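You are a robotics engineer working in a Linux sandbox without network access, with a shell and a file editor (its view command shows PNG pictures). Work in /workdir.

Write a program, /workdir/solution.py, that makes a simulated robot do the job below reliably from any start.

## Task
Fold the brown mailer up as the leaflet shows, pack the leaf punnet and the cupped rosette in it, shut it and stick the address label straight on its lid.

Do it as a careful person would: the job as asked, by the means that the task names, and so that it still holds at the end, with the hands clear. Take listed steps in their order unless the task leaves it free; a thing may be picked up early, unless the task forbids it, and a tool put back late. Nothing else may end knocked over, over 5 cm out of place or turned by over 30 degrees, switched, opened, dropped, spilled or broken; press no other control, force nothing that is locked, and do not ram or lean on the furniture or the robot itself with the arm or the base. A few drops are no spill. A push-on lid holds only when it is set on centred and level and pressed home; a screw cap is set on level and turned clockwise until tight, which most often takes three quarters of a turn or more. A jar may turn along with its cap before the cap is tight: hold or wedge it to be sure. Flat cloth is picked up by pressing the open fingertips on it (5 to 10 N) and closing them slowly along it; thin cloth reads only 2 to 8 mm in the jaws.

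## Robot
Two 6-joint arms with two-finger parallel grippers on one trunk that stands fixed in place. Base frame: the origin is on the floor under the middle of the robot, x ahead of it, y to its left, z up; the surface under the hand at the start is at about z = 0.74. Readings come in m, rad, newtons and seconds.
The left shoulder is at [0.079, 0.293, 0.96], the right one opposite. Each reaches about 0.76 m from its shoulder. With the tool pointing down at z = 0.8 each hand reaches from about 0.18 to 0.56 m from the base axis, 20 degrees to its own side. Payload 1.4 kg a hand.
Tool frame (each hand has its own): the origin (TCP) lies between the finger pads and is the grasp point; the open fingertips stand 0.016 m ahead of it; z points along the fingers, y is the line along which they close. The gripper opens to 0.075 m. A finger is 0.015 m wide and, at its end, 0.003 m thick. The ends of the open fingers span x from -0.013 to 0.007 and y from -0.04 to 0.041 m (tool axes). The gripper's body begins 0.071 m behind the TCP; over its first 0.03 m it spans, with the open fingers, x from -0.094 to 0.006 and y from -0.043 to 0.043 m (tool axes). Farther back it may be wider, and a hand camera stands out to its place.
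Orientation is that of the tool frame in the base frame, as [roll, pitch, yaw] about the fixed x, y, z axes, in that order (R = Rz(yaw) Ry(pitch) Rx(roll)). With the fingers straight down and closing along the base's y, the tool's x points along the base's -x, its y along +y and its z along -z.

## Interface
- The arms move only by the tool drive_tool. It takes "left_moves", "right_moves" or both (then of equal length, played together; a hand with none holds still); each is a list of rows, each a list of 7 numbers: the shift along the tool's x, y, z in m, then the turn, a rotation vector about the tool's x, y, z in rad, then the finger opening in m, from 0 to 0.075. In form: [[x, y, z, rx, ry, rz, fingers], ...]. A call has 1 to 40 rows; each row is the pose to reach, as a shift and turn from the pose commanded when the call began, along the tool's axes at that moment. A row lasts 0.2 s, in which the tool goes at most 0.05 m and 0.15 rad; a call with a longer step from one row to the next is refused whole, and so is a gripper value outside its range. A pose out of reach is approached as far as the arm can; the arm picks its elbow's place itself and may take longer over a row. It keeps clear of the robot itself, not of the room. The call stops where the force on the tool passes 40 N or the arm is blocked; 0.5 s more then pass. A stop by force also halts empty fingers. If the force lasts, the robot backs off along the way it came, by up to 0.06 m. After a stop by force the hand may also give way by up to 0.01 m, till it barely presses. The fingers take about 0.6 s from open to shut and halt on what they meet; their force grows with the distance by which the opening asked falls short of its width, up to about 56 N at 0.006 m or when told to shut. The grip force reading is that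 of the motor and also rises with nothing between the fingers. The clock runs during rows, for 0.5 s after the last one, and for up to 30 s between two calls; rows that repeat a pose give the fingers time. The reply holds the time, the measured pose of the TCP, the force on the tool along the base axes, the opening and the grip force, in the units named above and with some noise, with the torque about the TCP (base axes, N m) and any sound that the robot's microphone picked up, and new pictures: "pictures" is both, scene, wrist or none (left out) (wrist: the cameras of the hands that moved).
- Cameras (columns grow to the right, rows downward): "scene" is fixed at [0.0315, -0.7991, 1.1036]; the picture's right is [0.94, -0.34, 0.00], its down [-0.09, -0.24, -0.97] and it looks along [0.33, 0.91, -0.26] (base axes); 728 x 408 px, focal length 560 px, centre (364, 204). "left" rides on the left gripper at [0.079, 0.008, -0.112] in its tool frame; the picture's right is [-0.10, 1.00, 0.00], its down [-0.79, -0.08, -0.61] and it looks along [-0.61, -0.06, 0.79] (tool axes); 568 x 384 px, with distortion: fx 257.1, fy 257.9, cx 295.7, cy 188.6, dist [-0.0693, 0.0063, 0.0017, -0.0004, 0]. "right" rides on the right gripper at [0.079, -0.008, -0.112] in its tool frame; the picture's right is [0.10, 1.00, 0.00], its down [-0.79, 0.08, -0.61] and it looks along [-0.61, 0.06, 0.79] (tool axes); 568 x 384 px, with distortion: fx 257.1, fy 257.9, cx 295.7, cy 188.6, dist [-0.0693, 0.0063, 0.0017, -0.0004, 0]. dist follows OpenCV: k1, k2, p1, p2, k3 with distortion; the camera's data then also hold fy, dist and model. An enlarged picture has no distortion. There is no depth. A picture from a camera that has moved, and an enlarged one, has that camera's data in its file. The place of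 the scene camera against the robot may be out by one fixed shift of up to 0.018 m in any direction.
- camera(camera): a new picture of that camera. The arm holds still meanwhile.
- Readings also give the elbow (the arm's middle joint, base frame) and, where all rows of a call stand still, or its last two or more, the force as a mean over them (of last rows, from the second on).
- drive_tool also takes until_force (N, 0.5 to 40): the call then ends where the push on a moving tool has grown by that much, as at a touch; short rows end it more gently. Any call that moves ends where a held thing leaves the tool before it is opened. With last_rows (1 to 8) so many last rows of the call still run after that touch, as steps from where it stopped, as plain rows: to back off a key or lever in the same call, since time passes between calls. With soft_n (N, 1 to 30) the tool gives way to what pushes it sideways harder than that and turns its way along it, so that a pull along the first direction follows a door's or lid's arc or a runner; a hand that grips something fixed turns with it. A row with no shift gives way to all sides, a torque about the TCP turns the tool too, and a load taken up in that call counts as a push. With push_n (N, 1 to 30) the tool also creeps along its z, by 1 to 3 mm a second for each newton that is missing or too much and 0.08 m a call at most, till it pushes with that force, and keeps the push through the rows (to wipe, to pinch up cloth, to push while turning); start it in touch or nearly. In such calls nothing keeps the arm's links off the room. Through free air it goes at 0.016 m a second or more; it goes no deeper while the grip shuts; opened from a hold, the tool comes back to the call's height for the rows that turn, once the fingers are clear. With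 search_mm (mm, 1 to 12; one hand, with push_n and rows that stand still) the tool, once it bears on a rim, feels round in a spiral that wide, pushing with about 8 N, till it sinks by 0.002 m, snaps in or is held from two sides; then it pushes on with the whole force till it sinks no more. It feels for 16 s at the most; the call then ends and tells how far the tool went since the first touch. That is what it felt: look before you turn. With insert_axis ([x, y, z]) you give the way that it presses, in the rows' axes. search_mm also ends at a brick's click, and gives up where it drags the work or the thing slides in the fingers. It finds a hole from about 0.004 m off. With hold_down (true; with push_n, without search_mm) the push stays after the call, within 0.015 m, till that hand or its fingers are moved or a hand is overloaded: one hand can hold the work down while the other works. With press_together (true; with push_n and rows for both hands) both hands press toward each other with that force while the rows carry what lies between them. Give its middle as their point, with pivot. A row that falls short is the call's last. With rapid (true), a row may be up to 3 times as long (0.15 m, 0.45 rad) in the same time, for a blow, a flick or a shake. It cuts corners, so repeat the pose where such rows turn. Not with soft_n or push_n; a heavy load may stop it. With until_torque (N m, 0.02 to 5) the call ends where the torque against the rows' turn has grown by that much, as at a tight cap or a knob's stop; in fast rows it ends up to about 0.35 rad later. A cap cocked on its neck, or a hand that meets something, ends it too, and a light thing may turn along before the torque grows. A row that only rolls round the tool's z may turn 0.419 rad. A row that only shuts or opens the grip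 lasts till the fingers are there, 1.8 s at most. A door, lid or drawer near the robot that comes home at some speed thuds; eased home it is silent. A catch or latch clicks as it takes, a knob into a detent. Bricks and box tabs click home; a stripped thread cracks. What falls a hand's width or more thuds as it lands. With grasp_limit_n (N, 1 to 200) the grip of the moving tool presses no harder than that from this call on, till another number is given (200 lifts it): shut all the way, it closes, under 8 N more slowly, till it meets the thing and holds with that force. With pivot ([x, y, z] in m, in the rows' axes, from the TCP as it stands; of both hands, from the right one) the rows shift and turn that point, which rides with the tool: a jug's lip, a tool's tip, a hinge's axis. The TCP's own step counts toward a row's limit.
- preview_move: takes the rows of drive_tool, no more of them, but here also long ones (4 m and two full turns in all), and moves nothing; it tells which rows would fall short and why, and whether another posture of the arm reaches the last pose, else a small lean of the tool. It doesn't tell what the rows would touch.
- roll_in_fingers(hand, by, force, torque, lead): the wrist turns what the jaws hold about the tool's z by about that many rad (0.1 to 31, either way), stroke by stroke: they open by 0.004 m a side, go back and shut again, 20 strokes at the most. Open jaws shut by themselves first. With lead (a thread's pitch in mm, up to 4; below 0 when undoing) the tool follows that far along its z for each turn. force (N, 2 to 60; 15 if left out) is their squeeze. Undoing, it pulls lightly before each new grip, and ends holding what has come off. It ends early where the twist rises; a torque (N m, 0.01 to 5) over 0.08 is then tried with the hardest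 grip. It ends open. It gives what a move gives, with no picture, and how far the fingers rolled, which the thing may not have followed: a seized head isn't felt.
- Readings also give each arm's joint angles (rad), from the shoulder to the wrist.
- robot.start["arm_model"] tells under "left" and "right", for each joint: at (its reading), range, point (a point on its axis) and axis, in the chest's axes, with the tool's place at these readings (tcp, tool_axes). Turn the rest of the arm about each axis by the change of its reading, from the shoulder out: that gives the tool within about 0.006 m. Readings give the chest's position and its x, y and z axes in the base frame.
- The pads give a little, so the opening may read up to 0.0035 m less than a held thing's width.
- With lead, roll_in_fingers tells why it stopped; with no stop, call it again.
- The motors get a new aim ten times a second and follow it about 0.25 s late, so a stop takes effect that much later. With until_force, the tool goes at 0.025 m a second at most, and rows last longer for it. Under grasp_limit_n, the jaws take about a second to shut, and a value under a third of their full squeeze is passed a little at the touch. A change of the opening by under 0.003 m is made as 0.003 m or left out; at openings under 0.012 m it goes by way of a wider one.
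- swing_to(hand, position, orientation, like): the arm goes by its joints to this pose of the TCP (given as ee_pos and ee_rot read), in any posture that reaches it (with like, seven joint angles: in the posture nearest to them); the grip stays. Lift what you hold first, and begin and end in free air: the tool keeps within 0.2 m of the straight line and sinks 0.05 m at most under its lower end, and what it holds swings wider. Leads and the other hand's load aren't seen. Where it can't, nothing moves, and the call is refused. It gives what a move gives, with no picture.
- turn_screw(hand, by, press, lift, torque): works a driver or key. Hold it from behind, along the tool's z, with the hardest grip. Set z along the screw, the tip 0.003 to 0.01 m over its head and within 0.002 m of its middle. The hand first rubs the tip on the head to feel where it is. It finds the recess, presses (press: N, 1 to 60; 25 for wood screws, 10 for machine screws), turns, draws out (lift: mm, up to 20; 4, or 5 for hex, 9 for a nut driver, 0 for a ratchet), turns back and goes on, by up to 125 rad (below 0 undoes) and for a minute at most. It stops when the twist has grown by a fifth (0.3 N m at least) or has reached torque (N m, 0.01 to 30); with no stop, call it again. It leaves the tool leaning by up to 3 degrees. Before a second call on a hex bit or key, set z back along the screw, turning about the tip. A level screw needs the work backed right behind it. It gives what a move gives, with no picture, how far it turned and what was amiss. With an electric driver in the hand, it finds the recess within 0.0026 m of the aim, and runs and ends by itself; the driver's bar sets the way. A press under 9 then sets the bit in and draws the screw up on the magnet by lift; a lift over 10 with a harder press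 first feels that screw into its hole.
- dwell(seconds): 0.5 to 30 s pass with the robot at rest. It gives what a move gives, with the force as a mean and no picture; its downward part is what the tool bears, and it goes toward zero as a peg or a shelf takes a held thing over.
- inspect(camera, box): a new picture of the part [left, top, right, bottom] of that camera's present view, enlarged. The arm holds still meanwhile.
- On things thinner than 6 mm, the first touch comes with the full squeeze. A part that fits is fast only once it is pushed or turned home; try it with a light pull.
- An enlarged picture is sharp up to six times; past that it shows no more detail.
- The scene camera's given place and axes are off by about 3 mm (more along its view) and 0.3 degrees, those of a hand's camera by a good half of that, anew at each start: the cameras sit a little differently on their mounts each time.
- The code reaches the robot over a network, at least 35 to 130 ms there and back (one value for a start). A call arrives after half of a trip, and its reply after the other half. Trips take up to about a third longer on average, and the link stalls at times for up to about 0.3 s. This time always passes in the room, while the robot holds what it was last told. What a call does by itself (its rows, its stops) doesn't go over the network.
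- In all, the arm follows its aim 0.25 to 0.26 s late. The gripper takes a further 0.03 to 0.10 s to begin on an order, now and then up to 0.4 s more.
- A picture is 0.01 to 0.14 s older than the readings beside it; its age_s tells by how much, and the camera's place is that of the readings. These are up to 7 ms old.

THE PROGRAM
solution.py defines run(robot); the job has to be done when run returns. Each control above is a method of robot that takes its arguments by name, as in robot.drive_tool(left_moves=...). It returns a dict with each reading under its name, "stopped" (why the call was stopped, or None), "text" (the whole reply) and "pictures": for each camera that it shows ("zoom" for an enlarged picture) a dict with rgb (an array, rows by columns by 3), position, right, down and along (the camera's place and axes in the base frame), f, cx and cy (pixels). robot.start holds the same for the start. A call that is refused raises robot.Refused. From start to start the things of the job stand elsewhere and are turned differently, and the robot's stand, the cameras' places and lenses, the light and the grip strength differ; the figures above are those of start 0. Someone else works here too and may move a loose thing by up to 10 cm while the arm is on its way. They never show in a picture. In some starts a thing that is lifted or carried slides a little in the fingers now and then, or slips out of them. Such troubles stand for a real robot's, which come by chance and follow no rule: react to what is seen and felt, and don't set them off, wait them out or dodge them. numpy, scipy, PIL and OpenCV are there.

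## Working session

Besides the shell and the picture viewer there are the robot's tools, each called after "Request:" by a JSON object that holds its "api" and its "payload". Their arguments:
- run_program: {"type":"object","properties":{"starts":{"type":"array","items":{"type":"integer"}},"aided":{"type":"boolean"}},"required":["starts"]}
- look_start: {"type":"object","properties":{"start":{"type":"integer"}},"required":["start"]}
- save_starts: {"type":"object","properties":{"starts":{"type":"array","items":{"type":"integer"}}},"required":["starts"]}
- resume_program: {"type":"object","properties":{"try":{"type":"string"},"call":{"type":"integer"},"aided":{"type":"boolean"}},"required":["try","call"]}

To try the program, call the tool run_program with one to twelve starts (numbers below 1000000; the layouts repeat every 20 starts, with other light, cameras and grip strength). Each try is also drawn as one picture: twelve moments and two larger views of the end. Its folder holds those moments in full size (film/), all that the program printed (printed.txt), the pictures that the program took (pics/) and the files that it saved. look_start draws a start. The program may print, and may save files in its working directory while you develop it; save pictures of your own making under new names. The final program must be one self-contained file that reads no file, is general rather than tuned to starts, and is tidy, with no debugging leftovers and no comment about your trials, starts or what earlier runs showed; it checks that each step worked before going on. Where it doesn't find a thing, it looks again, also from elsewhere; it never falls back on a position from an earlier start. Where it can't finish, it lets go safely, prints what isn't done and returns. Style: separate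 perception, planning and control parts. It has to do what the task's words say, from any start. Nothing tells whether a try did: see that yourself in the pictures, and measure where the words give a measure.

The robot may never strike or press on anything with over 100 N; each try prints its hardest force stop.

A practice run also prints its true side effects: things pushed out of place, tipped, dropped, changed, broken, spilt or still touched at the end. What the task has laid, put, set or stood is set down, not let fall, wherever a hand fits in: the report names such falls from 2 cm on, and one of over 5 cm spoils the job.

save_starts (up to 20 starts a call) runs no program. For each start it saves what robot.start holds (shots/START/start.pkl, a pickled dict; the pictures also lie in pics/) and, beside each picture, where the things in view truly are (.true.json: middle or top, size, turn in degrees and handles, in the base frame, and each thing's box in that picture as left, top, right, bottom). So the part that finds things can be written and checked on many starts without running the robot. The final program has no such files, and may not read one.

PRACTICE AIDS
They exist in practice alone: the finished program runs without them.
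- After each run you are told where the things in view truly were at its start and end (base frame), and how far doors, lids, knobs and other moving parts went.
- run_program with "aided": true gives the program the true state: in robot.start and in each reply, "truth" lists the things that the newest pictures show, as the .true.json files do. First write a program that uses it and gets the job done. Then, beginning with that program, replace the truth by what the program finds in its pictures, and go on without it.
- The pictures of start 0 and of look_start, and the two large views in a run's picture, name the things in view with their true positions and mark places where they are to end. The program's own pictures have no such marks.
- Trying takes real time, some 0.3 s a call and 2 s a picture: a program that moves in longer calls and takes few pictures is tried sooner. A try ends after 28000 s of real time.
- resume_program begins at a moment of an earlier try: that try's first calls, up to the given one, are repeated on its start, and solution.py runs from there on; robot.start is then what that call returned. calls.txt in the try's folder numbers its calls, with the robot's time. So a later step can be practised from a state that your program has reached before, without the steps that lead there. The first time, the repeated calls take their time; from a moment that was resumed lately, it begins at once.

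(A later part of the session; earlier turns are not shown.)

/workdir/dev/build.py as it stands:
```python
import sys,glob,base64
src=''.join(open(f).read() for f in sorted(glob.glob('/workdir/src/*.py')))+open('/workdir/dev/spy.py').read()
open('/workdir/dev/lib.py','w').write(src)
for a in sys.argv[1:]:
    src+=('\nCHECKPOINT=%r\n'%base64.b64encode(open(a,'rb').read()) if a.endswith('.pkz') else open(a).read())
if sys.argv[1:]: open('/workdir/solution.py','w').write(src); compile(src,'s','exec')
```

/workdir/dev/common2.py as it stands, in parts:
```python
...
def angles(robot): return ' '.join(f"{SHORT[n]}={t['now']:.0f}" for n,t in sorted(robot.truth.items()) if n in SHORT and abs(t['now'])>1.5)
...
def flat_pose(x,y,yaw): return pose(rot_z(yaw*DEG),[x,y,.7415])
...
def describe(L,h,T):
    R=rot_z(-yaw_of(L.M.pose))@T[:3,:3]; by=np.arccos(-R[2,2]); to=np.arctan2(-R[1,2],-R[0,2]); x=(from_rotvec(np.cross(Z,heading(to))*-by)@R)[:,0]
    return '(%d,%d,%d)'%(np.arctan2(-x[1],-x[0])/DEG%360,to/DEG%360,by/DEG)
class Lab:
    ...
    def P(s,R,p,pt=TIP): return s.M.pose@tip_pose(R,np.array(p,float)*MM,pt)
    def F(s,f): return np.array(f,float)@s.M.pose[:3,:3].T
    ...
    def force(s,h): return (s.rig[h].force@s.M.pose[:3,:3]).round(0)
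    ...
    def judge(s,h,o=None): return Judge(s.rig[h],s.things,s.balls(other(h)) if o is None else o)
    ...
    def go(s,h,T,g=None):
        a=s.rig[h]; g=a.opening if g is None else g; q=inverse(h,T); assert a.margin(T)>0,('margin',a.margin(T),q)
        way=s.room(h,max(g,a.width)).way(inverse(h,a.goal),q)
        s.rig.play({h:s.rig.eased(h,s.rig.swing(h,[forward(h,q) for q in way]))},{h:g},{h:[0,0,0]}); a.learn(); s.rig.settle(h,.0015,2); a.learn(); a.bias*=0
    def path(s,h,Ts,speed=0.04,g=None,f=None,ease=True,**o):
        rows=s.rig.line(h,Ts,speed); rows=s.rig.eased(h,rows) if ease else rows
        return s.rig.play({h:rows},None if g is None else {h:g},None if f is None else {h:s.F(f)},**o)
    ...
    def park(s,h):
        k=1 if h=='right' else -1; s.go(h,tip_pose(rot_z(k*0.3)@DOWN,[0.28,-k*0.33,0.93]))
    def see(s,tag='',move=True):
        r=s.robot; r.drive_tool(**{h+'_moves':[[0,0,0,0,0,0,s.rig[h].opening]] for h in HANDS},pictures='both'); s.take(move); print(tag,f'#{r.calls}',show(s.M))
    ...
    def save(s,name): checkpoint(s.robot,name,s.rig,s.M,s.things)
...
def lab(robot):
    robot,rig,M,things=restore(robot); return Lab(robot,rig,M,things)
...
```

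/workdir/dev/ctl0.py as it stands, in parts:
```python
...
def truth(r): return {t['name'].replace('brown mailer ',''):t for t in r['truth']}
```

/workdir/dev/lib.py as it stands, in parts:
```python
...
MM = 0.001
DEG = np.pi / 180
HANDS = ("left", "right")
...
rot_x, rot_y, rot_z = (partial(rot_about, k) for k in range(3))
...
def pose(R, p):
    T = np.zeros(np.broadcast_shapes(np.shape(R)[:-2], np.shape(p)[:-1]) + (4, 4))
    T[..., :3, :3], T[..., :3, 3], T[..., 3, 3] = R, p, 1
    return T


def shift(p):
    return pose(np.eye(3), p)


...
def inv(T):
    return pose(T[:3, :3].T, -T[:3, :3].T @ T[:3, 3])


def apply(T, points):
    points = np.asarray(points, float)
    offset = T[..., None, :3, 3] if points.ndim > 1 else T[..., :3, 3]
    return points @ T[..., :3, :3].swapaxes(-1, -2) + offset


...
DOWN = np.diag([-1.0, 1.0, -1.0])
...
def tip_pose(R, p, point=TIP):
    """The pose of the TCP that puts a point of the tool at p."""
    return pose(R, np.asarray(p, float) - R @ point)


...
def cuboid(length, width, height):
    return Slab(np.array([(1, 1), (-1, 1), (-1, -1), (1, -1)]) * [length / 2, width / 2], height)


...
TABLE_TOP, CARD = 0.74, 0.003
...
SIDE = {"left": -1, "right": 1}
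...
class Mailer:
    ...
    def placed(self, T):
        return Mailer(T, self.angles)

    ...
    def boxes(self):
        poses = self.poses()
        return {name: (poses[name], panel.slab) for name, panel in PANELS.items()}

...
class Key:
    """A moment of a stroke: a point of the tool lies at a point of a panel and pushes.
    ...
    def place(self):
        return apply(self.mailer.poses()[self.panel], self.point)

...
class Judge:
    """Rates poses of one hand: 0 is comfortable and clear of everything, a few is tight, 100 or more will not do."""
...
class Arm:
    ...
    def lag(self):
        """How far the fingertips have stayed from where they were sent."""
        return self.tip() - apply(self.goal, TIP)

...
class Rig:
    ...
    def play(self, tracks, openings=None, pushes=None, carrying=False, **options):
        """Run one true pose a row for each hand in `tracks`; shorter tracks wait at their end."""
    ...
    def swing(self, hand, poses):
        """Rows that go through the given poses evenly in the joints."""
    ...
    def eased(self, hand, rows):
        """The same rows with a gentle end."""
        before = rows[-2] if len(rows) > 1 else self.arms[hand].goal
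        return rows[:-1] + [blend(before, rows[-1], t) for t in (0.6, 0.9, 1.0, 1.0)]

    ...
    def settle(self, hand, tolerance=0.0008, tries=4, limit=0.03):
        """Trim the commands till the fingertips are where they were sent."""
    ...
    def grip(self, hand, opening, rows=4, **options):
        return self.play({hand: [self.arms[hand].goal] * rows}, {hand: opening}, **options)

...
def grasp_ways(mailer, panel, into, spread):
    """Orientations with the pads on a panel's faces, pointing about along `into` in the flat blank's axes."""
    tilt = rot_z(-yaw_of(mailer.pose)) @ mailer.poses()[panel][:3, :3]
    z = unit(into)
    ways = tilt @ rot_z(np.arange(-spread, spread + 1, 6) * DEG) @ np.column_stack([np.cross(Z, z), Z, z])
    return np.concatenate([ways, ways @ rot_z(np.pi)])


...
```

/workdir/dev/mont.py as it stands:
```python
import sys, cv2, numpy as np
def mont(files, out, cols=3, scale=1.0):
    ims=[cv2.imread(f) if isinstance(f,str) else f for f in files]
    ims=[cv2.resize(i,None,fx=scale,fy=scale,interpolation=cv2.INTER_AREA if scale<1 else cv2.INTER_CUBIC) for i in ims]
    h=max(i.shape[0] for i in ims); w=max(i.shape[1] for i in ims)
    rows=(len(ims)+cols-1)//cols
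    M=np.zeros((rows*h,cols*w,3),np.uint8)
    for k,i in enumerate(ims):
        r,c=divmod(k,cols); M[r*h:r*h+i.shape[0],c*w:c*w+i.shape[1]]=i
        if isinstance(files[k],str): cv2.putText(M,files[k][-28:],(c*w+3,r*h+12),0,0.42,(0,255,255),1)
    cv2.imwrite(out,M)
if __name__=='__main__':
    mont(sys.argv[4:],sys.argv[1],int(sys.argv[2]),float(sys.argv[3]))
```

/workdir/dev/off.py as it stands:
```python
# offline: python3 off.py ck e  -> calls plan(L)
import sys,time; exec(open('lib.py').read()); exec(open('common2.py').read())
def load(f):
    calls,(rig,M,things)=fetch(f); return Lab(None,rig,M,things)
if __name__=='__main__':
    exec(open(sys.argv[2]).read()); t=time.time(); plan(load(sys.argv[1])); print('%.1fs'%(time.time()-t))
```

Request:
{"api": "resume_program", "payload": {"try": "065_start1", "call": 261, "aided": true}}

```text
start 1: the program ran to its end; ended at 704 s after 17 calls; force stops 0; side effects: none; picture: runs/067_start1/film.png
truly, at the start (base frame, m): brown mailer middle [0.282, -0.097, 0.741], turned -84.0 degrees; leaf punnet middle [0.357, 0.23, 0.76], turned -59.0 degrees; brown mailer inside top [0.286, -0.096, 0.743], turned -84.0 degrees; cupped rosette middle [0.442, 0.282, 0.763], turned -59.0 degrees; address label middle [0.419, -0.427, 0.815], turned -106.0 degrees; brown mailer right back ear middle [0.371, -0.189, 0.741], turned to 0.0 degrees (shut 90.0, open 0.0); brown mailer right outer wall middle [0.294, -0.211, 0.741], turned to -0.0 degrees (shut 90.0, open 0.0); brown mailer left inner wall middle [0.264, 0.086, 0.741], turned to -0.0 degrees (shut 90.0, open 0.0); brown mailer right wall top middle [0.298, -0.246, 0.741], turned to -0.0 degrees (shut 90.0, open 0.0); brown mailer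 left wall top middle [0.267, 0.052, 0.741], turned to -0.0 degrees (shut 90.0, open 0.0); brown mailer back wall middle [0.363, -0.088, 0.741], turned to -0.0 degrees (shut 90.0, open 0.0); brown mailer right inner wall middle [0.301, -0.28, 0.741], turned to -0.0 degrees (shut 90.0, open 0.0); brown mailer right lid wing middle [0.45, -0.175, 0.741], turned to 0.0 degrees (shut 90.0, open 0.0); brown mailer left outer wall middle [0.271, 0.018, 0.741], turned to -0.0 degrees (shut 90.0, open 0.0); brown mailer left back ear middle [0.351, 0.012, 0.741], turned to 0.0 degrees (shut 90.0, open 0.0); brown mailer right front ear middle [0.214, -0.206, 0.741], turned to -0.0 degrees (shut 90.0, open 0.0)
truly, at the end (base frame, m): leaf punnet middle [0.357, 0.231, 0.76], turned -59.0 degrees; cupped rosette middle [0.443, 0.282, 0.763], turned -59.0 degrees; address label middle [0.419, -0.427, 0.815], turned -106.0 degrees; small brown potting board middle [0.4, 0.257, 0.746], turned -59.0 degrees; label feeder middle [0.464, -0.439, 0.777], turned -106.0 degrees; brown mailer left wall top middle [0.408, 0.058, 0.805], turned to 88.7 degrees (shut 90.0, open 0.0); brown mailer left outer wall middle [0.409, 0.062, 0.773], turned to 89.6 degrees (shut 90.0, open 0.0); brown mailer left inner wall middle [0.408, 0.055, 0.774], turned to 90.6 degrees (shut 90.0, open 0.0); brown mailer front wall middle [0.343, -0.01, 0.773], turned to 89.8 degrees (shut 90.0, open 0.0); brown mailer right lid wing middle [0.42, -0.123, 0.852], turned to 1.2 degrees (shut 90.0, open 0.0); brown mailer lid middle [0.44, -0.031, 0.852], turned to -0.2 degrees (shut 90.0, open 0.0); brown mailer back wall middle [0.439, -0.03, 0.773], turned to 89.6 degrees (shut 90.0, open 0.0); brown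 mailer right wall top middle [0.374, -0.098, 0.804], turned to 94.5 degrees (shut 90.0, open 0.0); brown mailer right outer wall middle [0.374, -0.102, 0.773], turned to 89.6 degrees (shut 90.0, open 0.0); brown mailer tuck flap middle [0.441, -0.031, 0.927], turned to 0.7 degrees (shut 90.0, open 0.0); brown mailer right inner wall middle [0.375, -0.095, 0.773], turned to 84.8 degrees (shut 90.0, open 0.0)
truly, parts that move: brown mailer right back ear turns from 90 (shut) to 0 (open) degrees: 0 at the start, 0 to 0 on the way, 0 at the end; brown mailer right outer wall turns from 90 (shut) to 0 (open) degrees: -0 at the start, -0 to 89.6 on the way, 89.6 at the end; brown mailer left inner wall turns from 90 (shut) to 0 (open) degrees: -0 at the start, -0 to 90.6 on the way, 90.6 at the end; brown mailer right wall top turns from 90 (shut) to 0 (open) degrees: -0 at the start, -0 to 94.5 on the way, 94.5 at the end; brown mailer left wall top turns from 90 (shut) to 0 (open) degrees: -0 at the start, -0 to 88.7 on the way, 88.7 at the end; brown mailer back wall turns from 90 (shut) to 0 (open) degrees: -0 at the start, -0 to 89.6 on the way, 89.6 at the end; brown mailer right inner wall turns from 90 (shut) to 0 (open) degrees: -0 at the start, -0 to 84.8 on the way, 84.8 at the end; brown mailer right lid wing turns from 90 (shut) to 0 (open) degrees: 0 at the start, 0 to 1.2 on the way, 1.2 at the end
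x #278 F=90 B=90 lo=90 lt=89 li=91 lfe=89 lbe=89 ro=90 rt=94 ri=85 rfe=89 rbe=93 (391 -20 0 -102.1)
[{"name": "leaf punnet", "centre": [0.357, 0.231, 0.76], "size": [0.085, 0.052, 0.017], "yaw": -59.0, "tilt": 0, "foot_top_z": [0.752, 0.769]}, {"name": "cupped rosette", "centre": [0.443, 0.282, 0.763], "size": [0.048, 0.048, 0.023], "yaw": -59.0, "tilt": 0, "foot_top_z": [0.752, 0.775]}, {"name": "address label", "centre": [0.419, -0.427, 0.815], "size": [0.062, 0.072, 0.0], "yaw": -106.0, "tilt": 0, "foot_top_z": [0.815, 0.816]}, {"name": "small brown potting board", "centre": [0.4, 0.257, 0.746], "size": [0.13, 0.22, 0.012], "yaw": -59.0, "tilt": 0, "foot_top_z": [0.74, 0.752]}, {"name": "label feeder", "centre": [0.464, -0.439, 0.777], "size": [0.12, 0.118, 0.075], "yaw": -106.0, "tilt": 0, "foot_top_z": [0.74, 0.815]}]
```

```bash
cd /workdir && d=$(ls -d runs/067*) && python3 dev/mont.py /tmp/m.png 2 0.85 $d/goods.png $d/goods2.png $d/label.png $d/label2.png; python3 -c "
import cv2; print(cv2.imread('$d/goods.png').shape)"
```

```text
(383, 568, 3)
```

View /tmp/m.png

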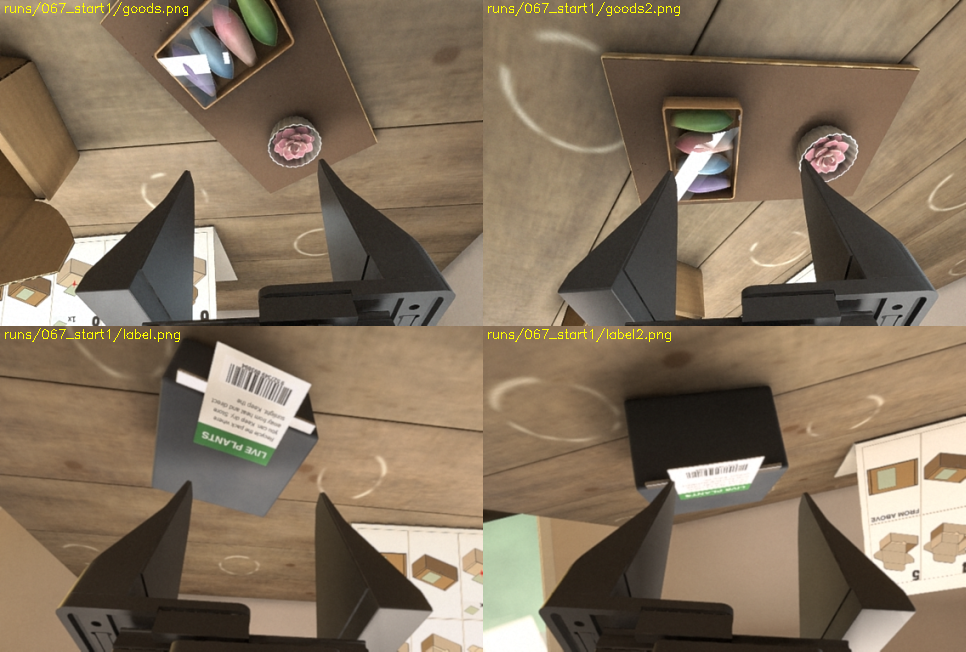

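```bash
cd /workdir && cat > src/h_goods.py <<'E'


# ======================================================================
# Planning: the goods
# ======================================================================

class Good:
    """A thing to pack, upright on the origin of its frame; the jaws take it across its y axis (sizes in mm)."""

    def __init__(self, size, symmetry, squeeze, place, turn, grip, leans):
        self.size, self.symmetry, self.squeeze = np.array(size) * MM, symmetry, squeeze
        self.place = pose(rot_z(turn * DEG), [*np.array(place) * MM, CARD / 2])
        self.grips = tip_pose(rot_y(-np.array(leans) * DEG) @ DOWN, np.array(grip) * MM)

    def block(self, T):
        return T @ shift(Z * self.size[2] / 2), cuboid(*self.size)


GOODS = {"punnet": Good((85, 52, 17), 2, 4, (19, 2), 90, (-2, 0, 5), (27, 30, 33)),
         "rosette": Good((48, 48, 23), 24, 3, (-38, -1), 0, (0, 0, 4), (0, 8, 16, 24, 32))}


def choose_grip(judge, mailer, good, found):
    """Poses of the tool that take the good from where it was found, and that set it down in the mailer."""
    turns = pose(rot_z(np.arange(good.symmetry) * 2 * np.pi / good.symmetry), np.zeros(3))
    slabs, opening = mailer.boxes(), good.size[1] + 0.006

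    def best(frame):
        poses = (frame @ turns)[:, None] @ good.grips
        cost = sum(judge.cost(shift(Z * up) @ poses.reshape(-1, 4, 4), opening, slabs) for up in (0.002, 0.08))
        cost = cost.reshape(poses.shape[:2])
        return poses[cost.argmin(0), np.arange(len(good.grips))], cost.min(0)

    (takes, take_cost), (sets, set_cost) = best(found), best(mailer.pose @ good.place)
    k = (take_cost + set_cost).argmin()
    return takes[k], sets[k], take_cost[k], set_cost[k]
E
cat > dev/e35.py <<'E'
def plan(L):
    import json
    for n in range(20):
        T={}
        for c in ('scene','left','right'): T|={t['name']:t for t in json.load(open(f'/workdir/shots/{n}/pics/000_{c}.true.json'))['things']}
        out=''
        for name,tn in (('punnet','leaf punnet'),('rosette','cupped rosette')):
            if tn not in T: continue
            t=T[tn]; F=pose(rot_z(t['yaw']*DEG),[*t['centre'][:2],.752]); a,b,c,d=choose_grip(Judge(L.rig['left'],{},np.zeros((1,4))),L.M.placed(flat_pose(.39,-.06,-95)),GOODS[name],F)
            out+=' %s %s %s %s %.1f %.1f'%(np.round(t['centre'][:2],2),t['yaw'],describe(L,0,a),describe(L,0,b),c,d)
        print(n,out,T.get('address label',{}).get('centre'),T.get('address label',{}).get('yaw'))
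E
cd dev && python3 build.py && python3 off.py ../runs/065*/ck_tray.pkz e35.py | cut -c1-220
```

```text
0  [0.47 0.3 ] 32.0 (134,314,32) (97,277,32) 0.2 1.4 [0.42 0.38] 32.0 (134,314,32) (112,292,32) 0.2 46.3 [0.339, -0.344, 0.815] -90.0
1  [0.36 0.23] -59.0 (43,223,32) (97,277,32) 0.2 1.4 [0.44 0.28] -59.0 (43,223,32) (112,292,32) 0.2 46.3 [0.419, -0.427, 0.815] -106.0
2  [0.44 0.32] 88.0 (190,10,32) (97,277,32) 0.2 1.4 [0.34 0.32] 88.0 (190,10,32) (112,292,32) 0.2 46.3 [0.473, -0.264, 0.815] -121.0
3  [0.51 0.31] 120.0 (42,222,32) (97,277,32) 0.2 1.4 [0.42 0.26] 120.0 (12,192,32) (112,292,32) 0.2 46.3 [0.467, -0.353, 0.815] -100.0
4  [0.43 0.26] 173.0 (95,275,32) (97,277,32) 0.2 1.4 [0.42 0.16] 173.0 (350,170,32) (112,292,32) 0.2 46.3 [0.345, -0.481, 0.815] -77.0
5  [0.49 0.35] 130.0 (52,232,32) (97,277,32) 0.2 1.4 [0.41 0.29] 130.0 (22,202,32) (112,292,32) 0.2 46.3 [0.351, -0.38, 0.815] -96.0
6  [0.29 0.26] -106.0 (176,356,32) (97,277,32) 0.3 1.4 [0.39 0.24] -106.0 (11,191,32) (112,292,32) 0.2 46.3 [0.333, -0.387, 0.815] -119.0
7  [0.47 0.2 ] 174.0 (96,276,32) (97,277,32) 0.2 1.4 [0.46 0.1 ] 174.0 (21,201,32) (112,292,32) 1.2 46.3 [0.309, -0.474, 0.815] -103.0
8  [0.54 0.39] -176.0 (106,286,32) (97,277,32) 0.2 1.4 [0.54 0.29] -176.0 (46,226,32) (112,292,32) 0.2 46.3 [0.374, -0.317, 0.815] -90.0
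9  [0.49 0.35] 137.0 (59,239,32) (97,277,32) 0.2 1.4 [0.42 0.28] 137.0 (14,194,32) (112,292,32) 0.2 46.3 [0.33, -0.34, 0.815] -124.0
10  [0.51 0.3 ] 90.0 (12,192,32) (97,277,32) 0.5 1.4 [0.41 0.3 ] 90.0 (12,192,32) (112,292,32) 0.2 46.3 [0.415, -0.343, 0.815] -94.0
11  [0.44 0.45] -103.0 (179,359,32) (97,277,32) 0.2 1.4 [0.54 0.42] -103.0 (74,254,32) (112,292,32) 0.2 46.3 [0.363, -0.184, 0.815] -120.0
12  [0.3  0.29] -118.0 (164,344,32) (97,277,32) 0.2 1.4 [0.38 0.25] -118.0 (14,194,32) (112,292,32) 0.2 46.3 [0.343, -0.409, 0.815] -71.0
13  [0.5  0.37] 53.0 (155,335,32) (97,277,32) 0.2 1.4 [0.42 0.43] 53.0 (155,335,32) (112,292,32) 0.2 46.3 [0.445, -0.249, 0.815] -119.0
14  [0.42 0.36] 9.0 (111,291,32) (97,277,32) 0.2 1.4 [0.4  0.46] 9.0 (111,291,32) (112,292,32) 0.2 46.3 [0.33, -0.283, 0.815] -123.0
15  [0.52 0.28] 178.0 (100,280,32) (97,277,32) 0.2 1.4 [0.52 0.18] 178.0 (25,205,32) (112,292,32) 0.2 46.3 [0.427, -0.359, 0.815] -126.0
16  [0.41 0.22] -26.0 (76,256,32) (97,277,32) 0.2 1.4 [0.45 0.31] -26.0 (76,256,32) (112,292,32) 0.2 46.3 [0.336, -0.424, 0.815] -81.0
17  [0.43 0.34] -99.0 (183,3,32) (97,277,32) 0.2 1.4 [0.53 0.33] -99.0 (48,228,32) (112,292,32) 0.2 46.3 [0.436, -0.326, 0.815] -116.0
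18  [0.41 0.41] 63.0 (165,345,32) (97,277,32) 0.2 1.4 [0.32 0.45] 63.0 (165,345,32) (112,292,32) 0.2 46.3 [0.303, -0.256, 0.815] -101.0
19  [0.4  0.17] 30.0 (132,312,32) (97,277,32) 0.2 1.4 [0.35 0.25] 30.0 (132,312,32) (112,292,32) 0.2 46.3 [0.412, -0.417, 0.815] -115.0
0.3s
```

```bash
cd /workdir && cat > src/h_goods.py <<'E'


# ======================================================================
# Planning: the goods
# ======================================================================

class Good:
    """A thing to pack. It stands on the origin of its frame, and the jaws take it across its y axis (mm, N, degrees)."""

    def __init__(self, size, symmetry, squeeze, place, turn, grip, lean):
        self.size, self.squeeze = np.array(size) * MM, squeeze
        self.place = pose(rot_z(turn * DEG), [*np.array(place) * MM, CARD / 2])
        self.grip = tip_pose(rot_y(-lean * DEG) @ DOWN, np.array(grip) * MM)
        self.turns = pose(rot_z(np.arange(symmetry) * 2 * np.pi / symmetry), np.zeros(3))

    def block(self, T):
        return T @ shift(Z * self.size[2] / 2), cuboid(*self.size)


GOODS = {"punnet": Good((85, 52, 17), 2, 4, (19, 2), 90, (-2, 0, 5), 30),
         "rosette": Good((48, 48, 23), 24, 3, (-37, -1), 0, (0, 0, 8), 4)}
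E
cat > dev/e35.py <<'E'
def run(robot):
    L=lab(robot); h='left'; a=L.rig[h]; L.park('right'); L.see('x')
    for name,tn in (('punnet','leaf punnet'),('rosette','cupped rosette')):
        g=GOODS[name]; t=L.robot.truth[tn]; F=pose(rot_z(t['yaw']*DEG),[*t['centre'][:2],.752]); P=F@g.turns@g.grip; c=L.judge(h).cost(P,.07,{}); T=P[c.argmin()]
        up=lambda T,z:shift([0,0,z*MM])@T
        L.go(h,up(T,45),.075); L.path(h,[T],.04); L.rig.settle(h); L.rig.grip(h,0,10,grasp_limit_n=g.squeeze); print(name,a.width,L.rig.reply[h+'_grip_force'],a.lag()*1000)
        S=L.M.pose@g.place@g.grip; w=a.width
        L.path(h,[up(T,20)],carrying=True); L.rig.play({h:L.rig.eased(h,L.rig.swing(h,[up(T,70),up(S,80)]))},carrying=True); L.rig.settle(h); L.see('above'); print(L.robot.truth.get(tn),a.width)
        L.path(h,[up(S,8)],.03,carrying=True); L.rig.settle(h); L.path(h,[up(S,-1)],.015,carrying=True); L.see('down');  print(L.robot.truth.get(tn),a.lag()*1000,L.force(h))
        L.rig.grip(h,w+.006); L.path(h,[up(S,85)],.04); L.see('up'); t=L.robot.truth.get(tn); print(t and (apply(inv(L.M.pose),t['centre'])*1000,t['yaw'],t['tilt'])); L.go(h,tip_pose(DOWN,[.36,.24,.88]),.075); L.see('back')
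    L.rig.grip(h,.07,1,grasp_limit_n=200); L.save('packed')
E
cd dev && python3 build.py ../runs/065*/ck_tray.pkz common2.py e35.py
```

```text
(no output)
```

Request:
{"api": "resume_program", "payload": {"try": "065_start1", "call": 261, "aided": true}}

```text
start 1: the program crashed; ended at 736 s after 31 calls; force stops 0; side effects: none; picture: runs/068_start1/film.png
truly, at the start (base frame, m): brown mailer middle [0.282, -0.097, 0.741], turned -84.0 degrees; leaf punnet middle [0.357, 0.23, 0.76], turned -59.0 degrees; brown mailer inside top [0.286, -0.096, 0.743], turned -84.0 degrees; cupped rosette middle [0.442, 0.282, 0.763], turned -59.0 degrees; address label middle [0.419, -0.427, 0.815], turned -106.0 degrees; brown mailer right back ear middle [0.371, -0.189, 0.741], turned to 0.0 degrees (shut 90.0, open 0.0); brown mailer right outer wall middle [0.294, -0.211, 0.741], turned to -0.0 degrees (shut 90.0, open 0.0); brown mailer left inner wall middle [0.264, 0.086, 0.741], turned to -0.0 degrees (shut 90.0, open 0.0); brown mailer right wall top middle [0.298, -0.246, 0.741], turned to -0.0 degrees (shut 90.0, open 0.0); brown mailer left wall top middle [0.267, 0.052, 0.741], turned to -0.0 degrees (shut 90.0, open 0.0); brown mailer back wall middle [0.363, -0.088, 0.741], turned to -0.0 degrees (shut 90.0, open 0.0); brown mailer right inner wall middle [0.301, -0.28, 0.741], turned to -0.0 degrees (shut 90.0, open 0.0); brown mailer right lid wing middle [0.45, -0.175, 0.741], turned to 0.0 degrees (shut 90.0, open 0.0); brown mailer left outer wall middle [0.271, 0.018, 0.741], turned to -0.0 degrees (shut 90.0, open 0.0); brown mailer left back ear middle [0.351, 0.012, 0.741], turned to 0.0 degrees (shut 90.0, open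 0.0); brown mailer right front ear middle [0.214, -0.206, 0.741], turned to -0.0 degrees (shut 90.0, open 0.0)
truly, at the end (base frame, m): brown mailer middle [0.394, -0.041, 0.741], turned -106.0 degrees; leaf punnet middle [0.394, -0.04, 0.751], turned -11.0 degrees; brown mailer inside top [0.397, -0.042, 0.743], turned -106.0 degrees; cupped rosette middle [0.443, 0.282, 0.763], turned -59.0 degrees; address label middle [0.419, -0.427, 0.815], turned -106.0 degrees; small brown potting board middle [0.4, 0.257, 0.746], turned -59.0 degrees; brown mailer left wall top middle [0.416, 0.036, 0.805], turned to 88.7 degrees (shut 90.0, open 0.0); brown mailer left lid wing middle [0.467, 0.037, 0.852], turned to 1.0 degrees (shut 90.0, open 0.0); brown mailer left front ear middle [0.389, 0.044, 0.772], turned to 89.4 degrees (shut 90.0, open 0.0); brown mailer left outer wall middle [0.416, 0.039, 0.773], turned to 89.6 degrees (shut 90.0, open 0.0); brown mailer right lid wing middle [0.415, -0.146, 0.852], turned to 1.2 degrees (shut 90.0, open 0.0); brown mailer left inner wall middle [0.415, 0.033, 0.774], turned to 90.6 degrees (shut 90.0, open 0.0); brown mailer left back ear middle [0.442, 0.029, 0.772], turned to 89.4 degrees (shut 90.0, open 0.0); brown mailer right wall top middle [0.372, -0.118, 0.804], turned to 94.5 degrees (shut 90.0, open 0.0); label feeder middle [0.464, -0.439, 0.777], turned -106.0 degrees; brown mailer right outer wall middle [0.371, -0.121, 0.773], turned to 89.6 degrees (shut 90.0, open 0.0)
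truly, parts that move: brown mailer right back ear turns from 90 (shut) to 0 (open) degrees: 0 at the start, 0 to 0 on the way, 0 at the end; brown mailer right outer wall turns from 90 (shut) to 0 (open) degrees: -0 at the start, -0 to 89.6 on the way, 89.6 at the end; brown mailer left inner wall turns from 90 (shut) to 0 (open) degrees: -0 at the start, -0 to 90.6 on the way, 90.6 at the end; brown mailer right wall top turns from 90 (shut) to 0 (open) degrees: -0 at the start, -0 to 94.5 on the way, 94.5 at the end; brown mailer left wall top turns from 90 (shut) to 0 (open) degrees: -0 at the start, -0 to 88.7 on the way, 88.7 at the end; brown mailer back wall turns from 90 (shut) to 0 (open) degrees: -0 at the start, -0 to 89.8 on the way, 89.8 at the end; brown mailer right inner wall turns from 90 (shut) to 0 (open) degrees: -0 at the start, -0 to 84.8 on the way, 84.8 at the end; brown mailer right lid wing turns from 90 (shut) to 0 (open) degrees: 0 at the start, 0 to 1.2 on the way, 1.2 at the end
x #264 F=90 B=89 lo=90 lt=89 li=91 lfe=89 lbe=89 ro=90 rt=94 ri=85 rfe=89 rbe=93 (391 -20 0 -102.1)
punnet 0.0518 2.6 [-2.09 -0.15  0.15]
above #278 F=90 B=90 lo=90 lt=89 li=91 lfe=89 lbe=89 ro=90 rt=94 ri=85 rfe=89 rbe=93 (391 -38 1 -108.1)
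{'name': 'leaf punnet', 'centre': [0.391, -0.038, 0.83], 'size': [0.085, 0.052, 0.017], 'yaw': -11.0, 'tilt': 1, 'foot_top_z': [0.821, 0.839]} 0.0518
down #285 F=90 B=90 lo=90 lt=89 li=91 lfe=89 lbe=89 ro=90 rt=94 ri=85 rfe=89 rbe=93 (393 -40 -0 -106.7)
{'name': 'leaf punnet', 'centre': [0.393, -0.039, 0.752], 'size': [0.085, 0.052, 0.017], 'yaw': -12.0, 'tilt': 1, 'foot_top_z': [0.743, 0.761]} [-0.47 -0.78  1.23] [ 0. -1.  2.]
up #288 F=90 B=90 lo=90 lt=89 li=91 lfe=89 lbe=89 ro=90 rt=94 ri=85 rfe=89 rbe=93 (394 -41 0 -105.8)
(array([-0.74, -0.06,  9.36]), -11.0, 0)
back #292 F=90 B=90 lo=90 lt=89 li=91 lfe=89 lbe=89 ro=90 rt=94 ri=85 rfe=89 rbe=93 (394 -41 0 -105.8)
Traceback (most recent call last):
  File "solution.py", line 1298, in run
    L.go(h,up(T,45),.075); L.path(h,[T],.04); L.rig.settle(h); L.rig.grip(h,0,10,grasp_limit_n=g.squeeze); print(name,a.width,L.rig.reply[h+'_grip_force'],a.lag()*1000)
    ~~~~^^^^^^^^^^^^^^^^^
  File "solution.py", line 1255, in go
    a=s.rig[h]; g=a.opening if g is None else g; q=inverse(h,T); assert a.margin(T)>0,('margin',a.margin(T),q)
                                                                        ^^^^^^^^^^^^^
AssertionError: ('margin', np.float64(-0.059877047380157755), array([ 0.02,  0.52,  1.81,  0.85,  1.51, -2.09]))
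```

```bash
cd /workdir && sed -i "s/c=L.judge(h).cost(P,.07,{})/c=Judge(a,{},L.balls('right')).cost(P,.07,{})/; s/L.rig.play({h:L.rig.eased(h,L.rig.swing(h,\[up(T,70),up(S,80)\]))},carrying=True); L.rig.settle(h)/L.path(h,[up(T,70)],carrying=True); L.go(h,shift(L.F([0,-.045,0]))@up(S,90)); L.path(h,[up(S,78)],.04); L.rig.settle(h)/" dev/e35.py && sed -i "s/L.path(h,\[up(S,85)\],.04)/L.path(h,[up(S,75),shift(L.F([0,-.045,0]))@up(S,90)],.04)/" dev/e35.py && cd dev && python3 build.py ../runs/065*/ck_tray.pkz common2.py e35.py
```

```text
(no output)
```

Request:
{"api": "resume_program", "payload": {"try": "065_start1", "call": 261, "aided": true}}

```text
start 1: the program ran to its end; ended at 802 s after 65 calls; force stops 0; side effects: none; picture: runs/069_start1/film.png
truly, at the start (base frame, m): brown mailer middle [0.282, -0.097, 0.741], turned -84.0 degrees; leaf punnet middle [0.357, 0.23, 0.76], turned -59.0 degrees; brown mailer inside top [0.286, -0.096, 0.743], turned -84.0 degrees; cupped rosette middle [0.442, 0.282, 0.763], turned -59.0 degrees; address label middle [0.419, -0.427, 0.815], turned -106.0 degrees; brown mailer right back ear middle [0.371, -0.189, 0.741], turned to 0.0 degrees (shut 90.0, open 0.0); brown mailer right outer wall middle [0.294, -0.211, 0.741], turned to -0.0 degrees (shut 90.0, open 0.0); brown mailer left inner wall middle [0.264, 0.086, 0.741], turned to -0.0 degrees (shut 90.0, open 0.0); brown mailer right wall top middle [0.298, -0.246, 0.741], turned to -0.0 degrees (shut 90.0, open 0.0); brown mailer left wall top middle [0.267, 0.052, 0.741], turned to -0.0 degrees (shut 90.0, open 0.0); brown mailer back wall middle [0.363, -0.088, 0.741], turned to -0.0 degrees (shut 90.0, open 0.0); brown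 mailer right inner wall middle [0.301, -0.28, 0.741], turned to -0.0 degrees (shut 90.0, open 0.0); brown mailer right lid wing middle [0.45, -0.175, 0.741], turned to 0.0 degrees (shut 90.0, open 0.0); brown mailer left outer wall middle [0.271, 0.018, 0.741], turned to -0.0 degrees (shut 90.0, open 0.0); brown mailer left back ear middle [0.351, 0.012, 0.741], turned to 0.0 degrees (shut 90.0, open 0.0); brown mailer right front ear middle [0.214, -0.206, 0.741], turned to -0.0 degrees (shut 90.0, open 0.0)
truly, at the end (base frame, m): brown mailer middle [0.398, -0.024, 0.741], turned -101.0 degrees; leaf punnet middle [0.398, -0.044, 0.751], turned -11.0 degrees; brown mailer inside top [0.402, -0.024, 0.743], turned -101.0 degrees; cupped rosette middle [0.428, 0.003, 0.754], turned -113.0 degrees; address label middle [0.419, -0.427, 0.815], turned -106.0 degrees; small brown potting board middle [0.4, 0.257, 0.746], turned -59.0 degrees; brown mailer left wall top middle [0.413, 0.055, 0.805], turned to 88.7 degrees (shut 90.0, open 0.0); brown mailer left lid wing middle [0.466, 0.06, 0.851], turned to 1.0 degrees (shut 90.0, open 0.0); brown mailer left front ear middle [0.386, 0.06, 0.772], turned to 89.4 degrees (shut 90.0, open 0.0); brown mailer left outer wall middle [0.414, 0.058, 0.773], turned to 89.6 degrees (shut 90.0, open 0.0); brown mailer left inner wall middle [0.412, 0.051, 0.774], turned to 90.6 degrees (shut 90.0, open 0.0); brown mailer left back ear middle [0.441, 0.05, 0.772], turned to 89.4 degrees (shut 90.0, open 0.0); brown mailer right lid wing middle [0.43, -0.126, 0.851], turned to 1.2 degrees (shut 90.0, open 0.0); label feeder middle [0.464, -0.439, 0.777], turned -106.0 degrees; brown mailer right wall top middle [0.383, -0.102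, 0.804], turned to 94.5 degrees (shut 90.0, open 0.0); brown mailer front wall middle [0.35, -0.014, 0.773], turned to 89.8 degrees (shut 90.0, open 0.0)
truly, parts that move: brown mailer right back ear turns from 90 (shut) to 0 (open) degrees: 0 at the start, 0 to 89.4 on the way, 89.4 at the end; brown mailer right outer wall turns from 90 (shut) to 0 (open) degrees: -0 at the start, -0 to 89.6 on the way, 89.6 at the end; brown mailer left inner wall turns from 90 (shut) to 0 (open) degrees: -0 at the start, -0 to 90.6 on the way, 90.6 at the end; brown mailer right wall top turns from 90 (shut) to 0 (open) degrees: -0 at the start, -0 to 94.5 on the way, 94.5 at the end; brown mailer left wall top turns from 90 (shut) to 0 (open) degrees: -0 at the start, -0 to 88.7 on the way, 88.7 at the end; brown mailer back wall turns from 90 (shut) to 0 (open) degrees: -0 at the start, -0 to 89.6 on the way, 89.2 at the end; brown mailer right inner wall turns from 90 (shut) to 0 (open) degrees: -0 at the start, -0 to 84.8 on the way, 84.8 at the end; brown mailer right lid wing turns from 90 (shut) to 0 (open) degrees: 0 at the start, 0 to 1.2 on the way, 1.2 at the end
x #265 F=90 B=89 lo=90 lt=89 li=91 lfe=89 lbe=89 ro=90 rt=94 ri=85 rfe=89 rbe=93 (391 -20 0 -102.1)
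punnet 0.0518 2.8 [ 0.14 -0.22 -0.62]
above #282 F=90 B=90 lo=90 lt=89 li=91 lfe=89 lbe=89 ro=90 rt=94 ri=85 rfe=89 rbe=93 (392 -20 0 -102.0)
{'name': 'leaf punnet', 'centre': [0.391, -0.037, 0.828], 'size': [0.085, 0.052, 0.017], 'yaw': -12.0, 'tilt': 0, 'foot_top_z': [0.82, 0.837]} 0.0518
down #288 F=90 B=90 lo=90 lt=89 li=91 lfe=89 lbe=89 ro=90 rt=94 ri=85 rfe=89 rbe=93 (392 -21 -0 -101.6)
{'name': 'leaf punnet', 'centre': [0.392, -0.038, 0.752], 'size': [0.085, 0.052, 0.017], 'yaw': -11.0, 'tilt': 1, 'foot_top_z': [0.743, 0.76]} [-0.35  0.9   0.26] [-0. -0.  2.]
up #291 F=90 B=90 lo=90 lt=89 li=91 lfe=89 lbe=89 ro=90 rt=94 ri=85 rfe=89 rbe=93 (393 -21 0 -101.0)
(array([16.33,  3.73,  9.4 ]), -11.0, 0)
back #295 F=90 B=89 lo=90 lt=89 li=91 lfe=89 lbe=89 ro=90 rt=94 ri=85 rfe=89 rbe=93 (393 -21 0 -101.0)
rosette 0.0474 2.6 [2.14 0.11 0.62]
above #315 F=90 B=90 lo=90 lt=89 li=91 lfe=89 lbe=89 ro=89 rt=94 ri=85 rfe=89 rbe=93 (395 -23 0 -99.8)
{'name': 'cupped rosette', 'centre': [0.401, 0.02, 0.83], 'size': [0.048, 0.048, 0.023], 'yaw': -101.0, 'tilt': 1, 'foot_top_z': [0.818, 0.842]} 0.0474
  !! 317 stopped in row 2 (left hand): the arm was blocked (forearm on something outside); the commanded pose is now the measured one []
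down #319 F=90 B=89 lo=90 lt=89 li=91 lfe=89 lbe=89 ro=89 rt=94 ri=85 rfe=89 rbe=89 (398 -24 13 -100.6) tilt u-0 v15
{'name': 'cupped rosette', 'centre': [0.423, 0.001, 0.776], 'size': [0.048, 0.048, 0.023], 'yaw': -102.0, 'tilt': 13, 'foot_top_z': [0.758, 0.795]} [ 19.26 -14.44  21.97] [-1. -2.  1.]
up #322 F=90 B=89 T=25 lo=90 lt=89 li=91 lfe=89 lbe=89 ro=90 rt=94 ri=85 rfe=89 rbe=89 (398 -24 0 -100.9)
(array([-31.93,  24.32,  12.42]), -113.0, 0)
back #325 F=90 B=89 T=25 lo=90 lt=89 li=91 lfe=89 lbe=89 ro=90 rt=94 ri=85 rfe=89 rbe=89 (398 -24 -0 -100.9)
checkpoint packed call 326
```

```bash
cd /workdir
cat > src/i_lid.py <<'E'


# ======================================================================
# Planning: the lid
# ======================================================================

def fold_tuck(mailer, side, top, wait):
    """Pinch the end of the tuck flap and turn it far over."""
    s, start = SIDE[side], mailer.angles["tuck"] / DEG

    def key(angle, u=55, opening=0, **options):
        folded = mailer.folded(tuck=angle)
        return Key(folded, "tuck", (s * u, 240, 0), (0, 0, 0), opening, grasp_ways(folded, "tuck", -s * X, 36),
                   **({"rigid": True} | options))

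    rest = 0.6 * top
    return [key(start, 100, 30, rigid=False), key(start, opening=30, rows=6), key(start, rows=6, stop=True),
            *(key(angle) for angle in np.linspace(start, top, 8)[1:]), key(top, rows=2, wait=wait),
            key((top + rest) / 2), key(rest, stop=True), key(rest, opening=24, rows=4), key(rest, 110, 24)]


def fold_wing(mailer, side, top, wait, flip):
    """Push a wing far round with one finger while the other backs the lid."""
    name, s = side + " wing", SIDE[side]
    start = mailer.angles[name] / DEG
    ways = np.array([rot_z(s * skew * DEG) @ rot_y(s * by * DEG) @ rot_z((1 - s * flip) * np.pi / 2) @ DOWN
                     for skew in range(-6, 31, 6) for by in range(30, 91, 5)])

    def key(angle, radius, height, opening, w=-2, push=0, **options):
        return Key(mailer.folded(**{name: angle}), name, (s * (72.2 + radius), 111.6 + height, w), (0, 0, push),
                   opening, ways, (0, -s * flip * opening / 2, 0), **options)

    sweep = [key(*stage, push=2) for stage in ((0, 45, 50, 46), (25, 47, 52, 46), (50, 44, 54, 46), (75, 39, 55, 44),
                                               (100, 34, 55, 39)) if stage[0] > start - 1]
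    gap = 2 + 28 * np.sin(top * DEG)
    return [key(start, 75, 60, 46, -14), key(start, 45, 50, 46, -10), *sweep,
            key(125, 30, 55, 29, push=2, rows=3, stop=True), key(top, 28, 55, gap, push=2, rows=5),
            key(top, 28, 55, gap, push=2, rows=2, wait=wait), key(125, 30, 55, 29, push=1, rows=5),
            key(100, 32, 55, 38, -3), key(90, 34, 55, 42, -14), key(90, 34, 65, 42, -65)]
E
cat > dev/e36.py <<'E'
def plan(L):
    M0=L.M.folded(tuck=0)
    for x,y,yaw in ((.398,-.024,-101),(.39,-.03,-90),(.39,-.03,-75),(.36,-.03,-90),(.39,-.03,-115)):
        L.M=M0.placed(flat_pose(x,y,yaw)); print(x,y,yaw)
        for h in HANDS:
            L.M=L.M.folded(tuck=0); L.plan(h,fold_tuck(L.M,h,140,5),np.zeros((1,4))); L.M=L.M.folded(tuck=80)
            for f in (1,-1): L.plan(h,fold_wing(L.M,h,150,12,f),np.zeros((1,4)))
E
cd dev && python3 build.py && python3 off.py ../runs/069*/ck_packed.pkz e36.py | sed 's/ rows ([0-9,]*) ([0-9,]*)/ /' | cut -c1-170
```

```text
0.398 -0.024 -101
 plan 744.3 69  (135,195,80) (84,196,97) (101,197,91) (115,197,87) {'joints': 167.1, 'left wing': 13.6}
 plan 2.9 40  (174,174,41) (174,174,54) (174,174,35) (180,180,29) {}
 plan 12.1 40  (354,174,58) (354,174,75) (354,174,55) (0,180,39) {'joints': 1.1, 'lid': 1.2, 'tuck': 0.6, 'left wing': 0.9}
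 plan 1292.8 55  (233,354,86) (306,355,93) (256,354,89) (256,354,89) {'joints': 166.7}
 plan 1.2 40  (17,18,29) (18,18,35) (17,18,29) (12,12,29) {}
 plan 3.9 40  (197,17,58) (198,18,75) (198,18,55) (192,12,40) {}
0.39 -0.03 -90
 plan 1128.7 55  (306,185,86) (233,184,93) (283,185,89) (283,185,89) {'joints': 143.4}
 plan 1.2 40  (162,162,29) (162,162,35) (162,162,29) (162,162,29) {}
 plan 5.8 40  (342,162,58) (342,162,75) (342,162,55) (342,162,35) {'joints': 1.1}
 plan 841.3 64  (39,350,82) (99,348,94) (81,348,90) (70,348,88) {'joints': 174.5, 'right wing': 19.9}
 plan 1.2 40  (17,18,29) (18,18,35) (17,18,29) (12,12,29) {}
 plan 4.4 40  (192,12,66) (192,12,75) (192,12,54) (186,5,40) {}
0.39 -0.03 -75
 plan 1332.0 58  (311,190,83) (238,189,97) (284,191,89) (289,191,88) {'joints': 176.0}
 plan 1.9 40  (150,150,31) (156,156,40) (150,150,29) (149,150,29) {}
 plan 4.2 40  (348,168,61) (342,162,75) (354,174,54) (5,186,45) {}
 plan 971.1 84  (34,327,74) (68,325,99) (63,324,96) (47,324,85) {'joints': 235.3, 'stretch': 1.1}
 plan 4.8 40  (6,6,38) (6,6,54) (6,6,35) (360,360,29) {'stretch': 1.1}
 plan 20.6 40  (180,360,66) (180,360,75) (180,0,59) (174,354,45) {'joints': 1.2, 'stretch': 1.3, 'lid': 2.9, 'right wing': 2.7}
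0.36 -0.03 -90
 plan 1208.4 55  (306,185,86) (233,184,93) (283,185,89) (283,185,89) {'joints': 155.3}
 plan 1.2 40  (162,162,29) (162,162,35) (162,162,29) (168,168,29) {}
 plan 5.8 40  (348,168,58) (348,168,75) (348,168,54) (354,174,40) {'joints': 0.8}
 plan 1073.1 65  (35,351,81) (99,348,94) (81,348,90) (70,348,88) {'joints': 189.2, 'right wing': 18.5}
 plan 1.2 40  (17,18,29) (18,18,35) (17,18,29) (12,12,29) {}
 plan 4.3 40  (196,15,59) (192,12,75) (192,12,54) (186,5,40) {}
0.39 -0.03 -115
 plan 1207.1 86  (148,211,71) (111,214,99) (116,215,96) (132,215,85) {'joints': 196.8, 'stretch': 19.4}
 plan 164.5 41  (186,186,46) (186,186,65) (186,186,39) (186,186,29) {'joints': 117.2, 'stretch': 19.4, 'lid': 1.9, 'left wing': 0.9}
 plan 181.1 42  (5,186,59) (5,186,75) (5,186,65) (5,186,34) {'joints': 117.2, 'stretch': 19.4, 'lid': 3.9, 'left wing': 3.0}
 plan 1678.3 60  (242,354,87) (306,355,93) (261,354,89) (256,354,89) {'joints': 195.5}
 plan 2.2 40  (29,29,36) (24,24,45) (29,29,35) (29,29,29) {}
 plan 4.0 40  (204,24,58) (204,24,75) (204,24,55) (197,17,45) {}
3.7s
```

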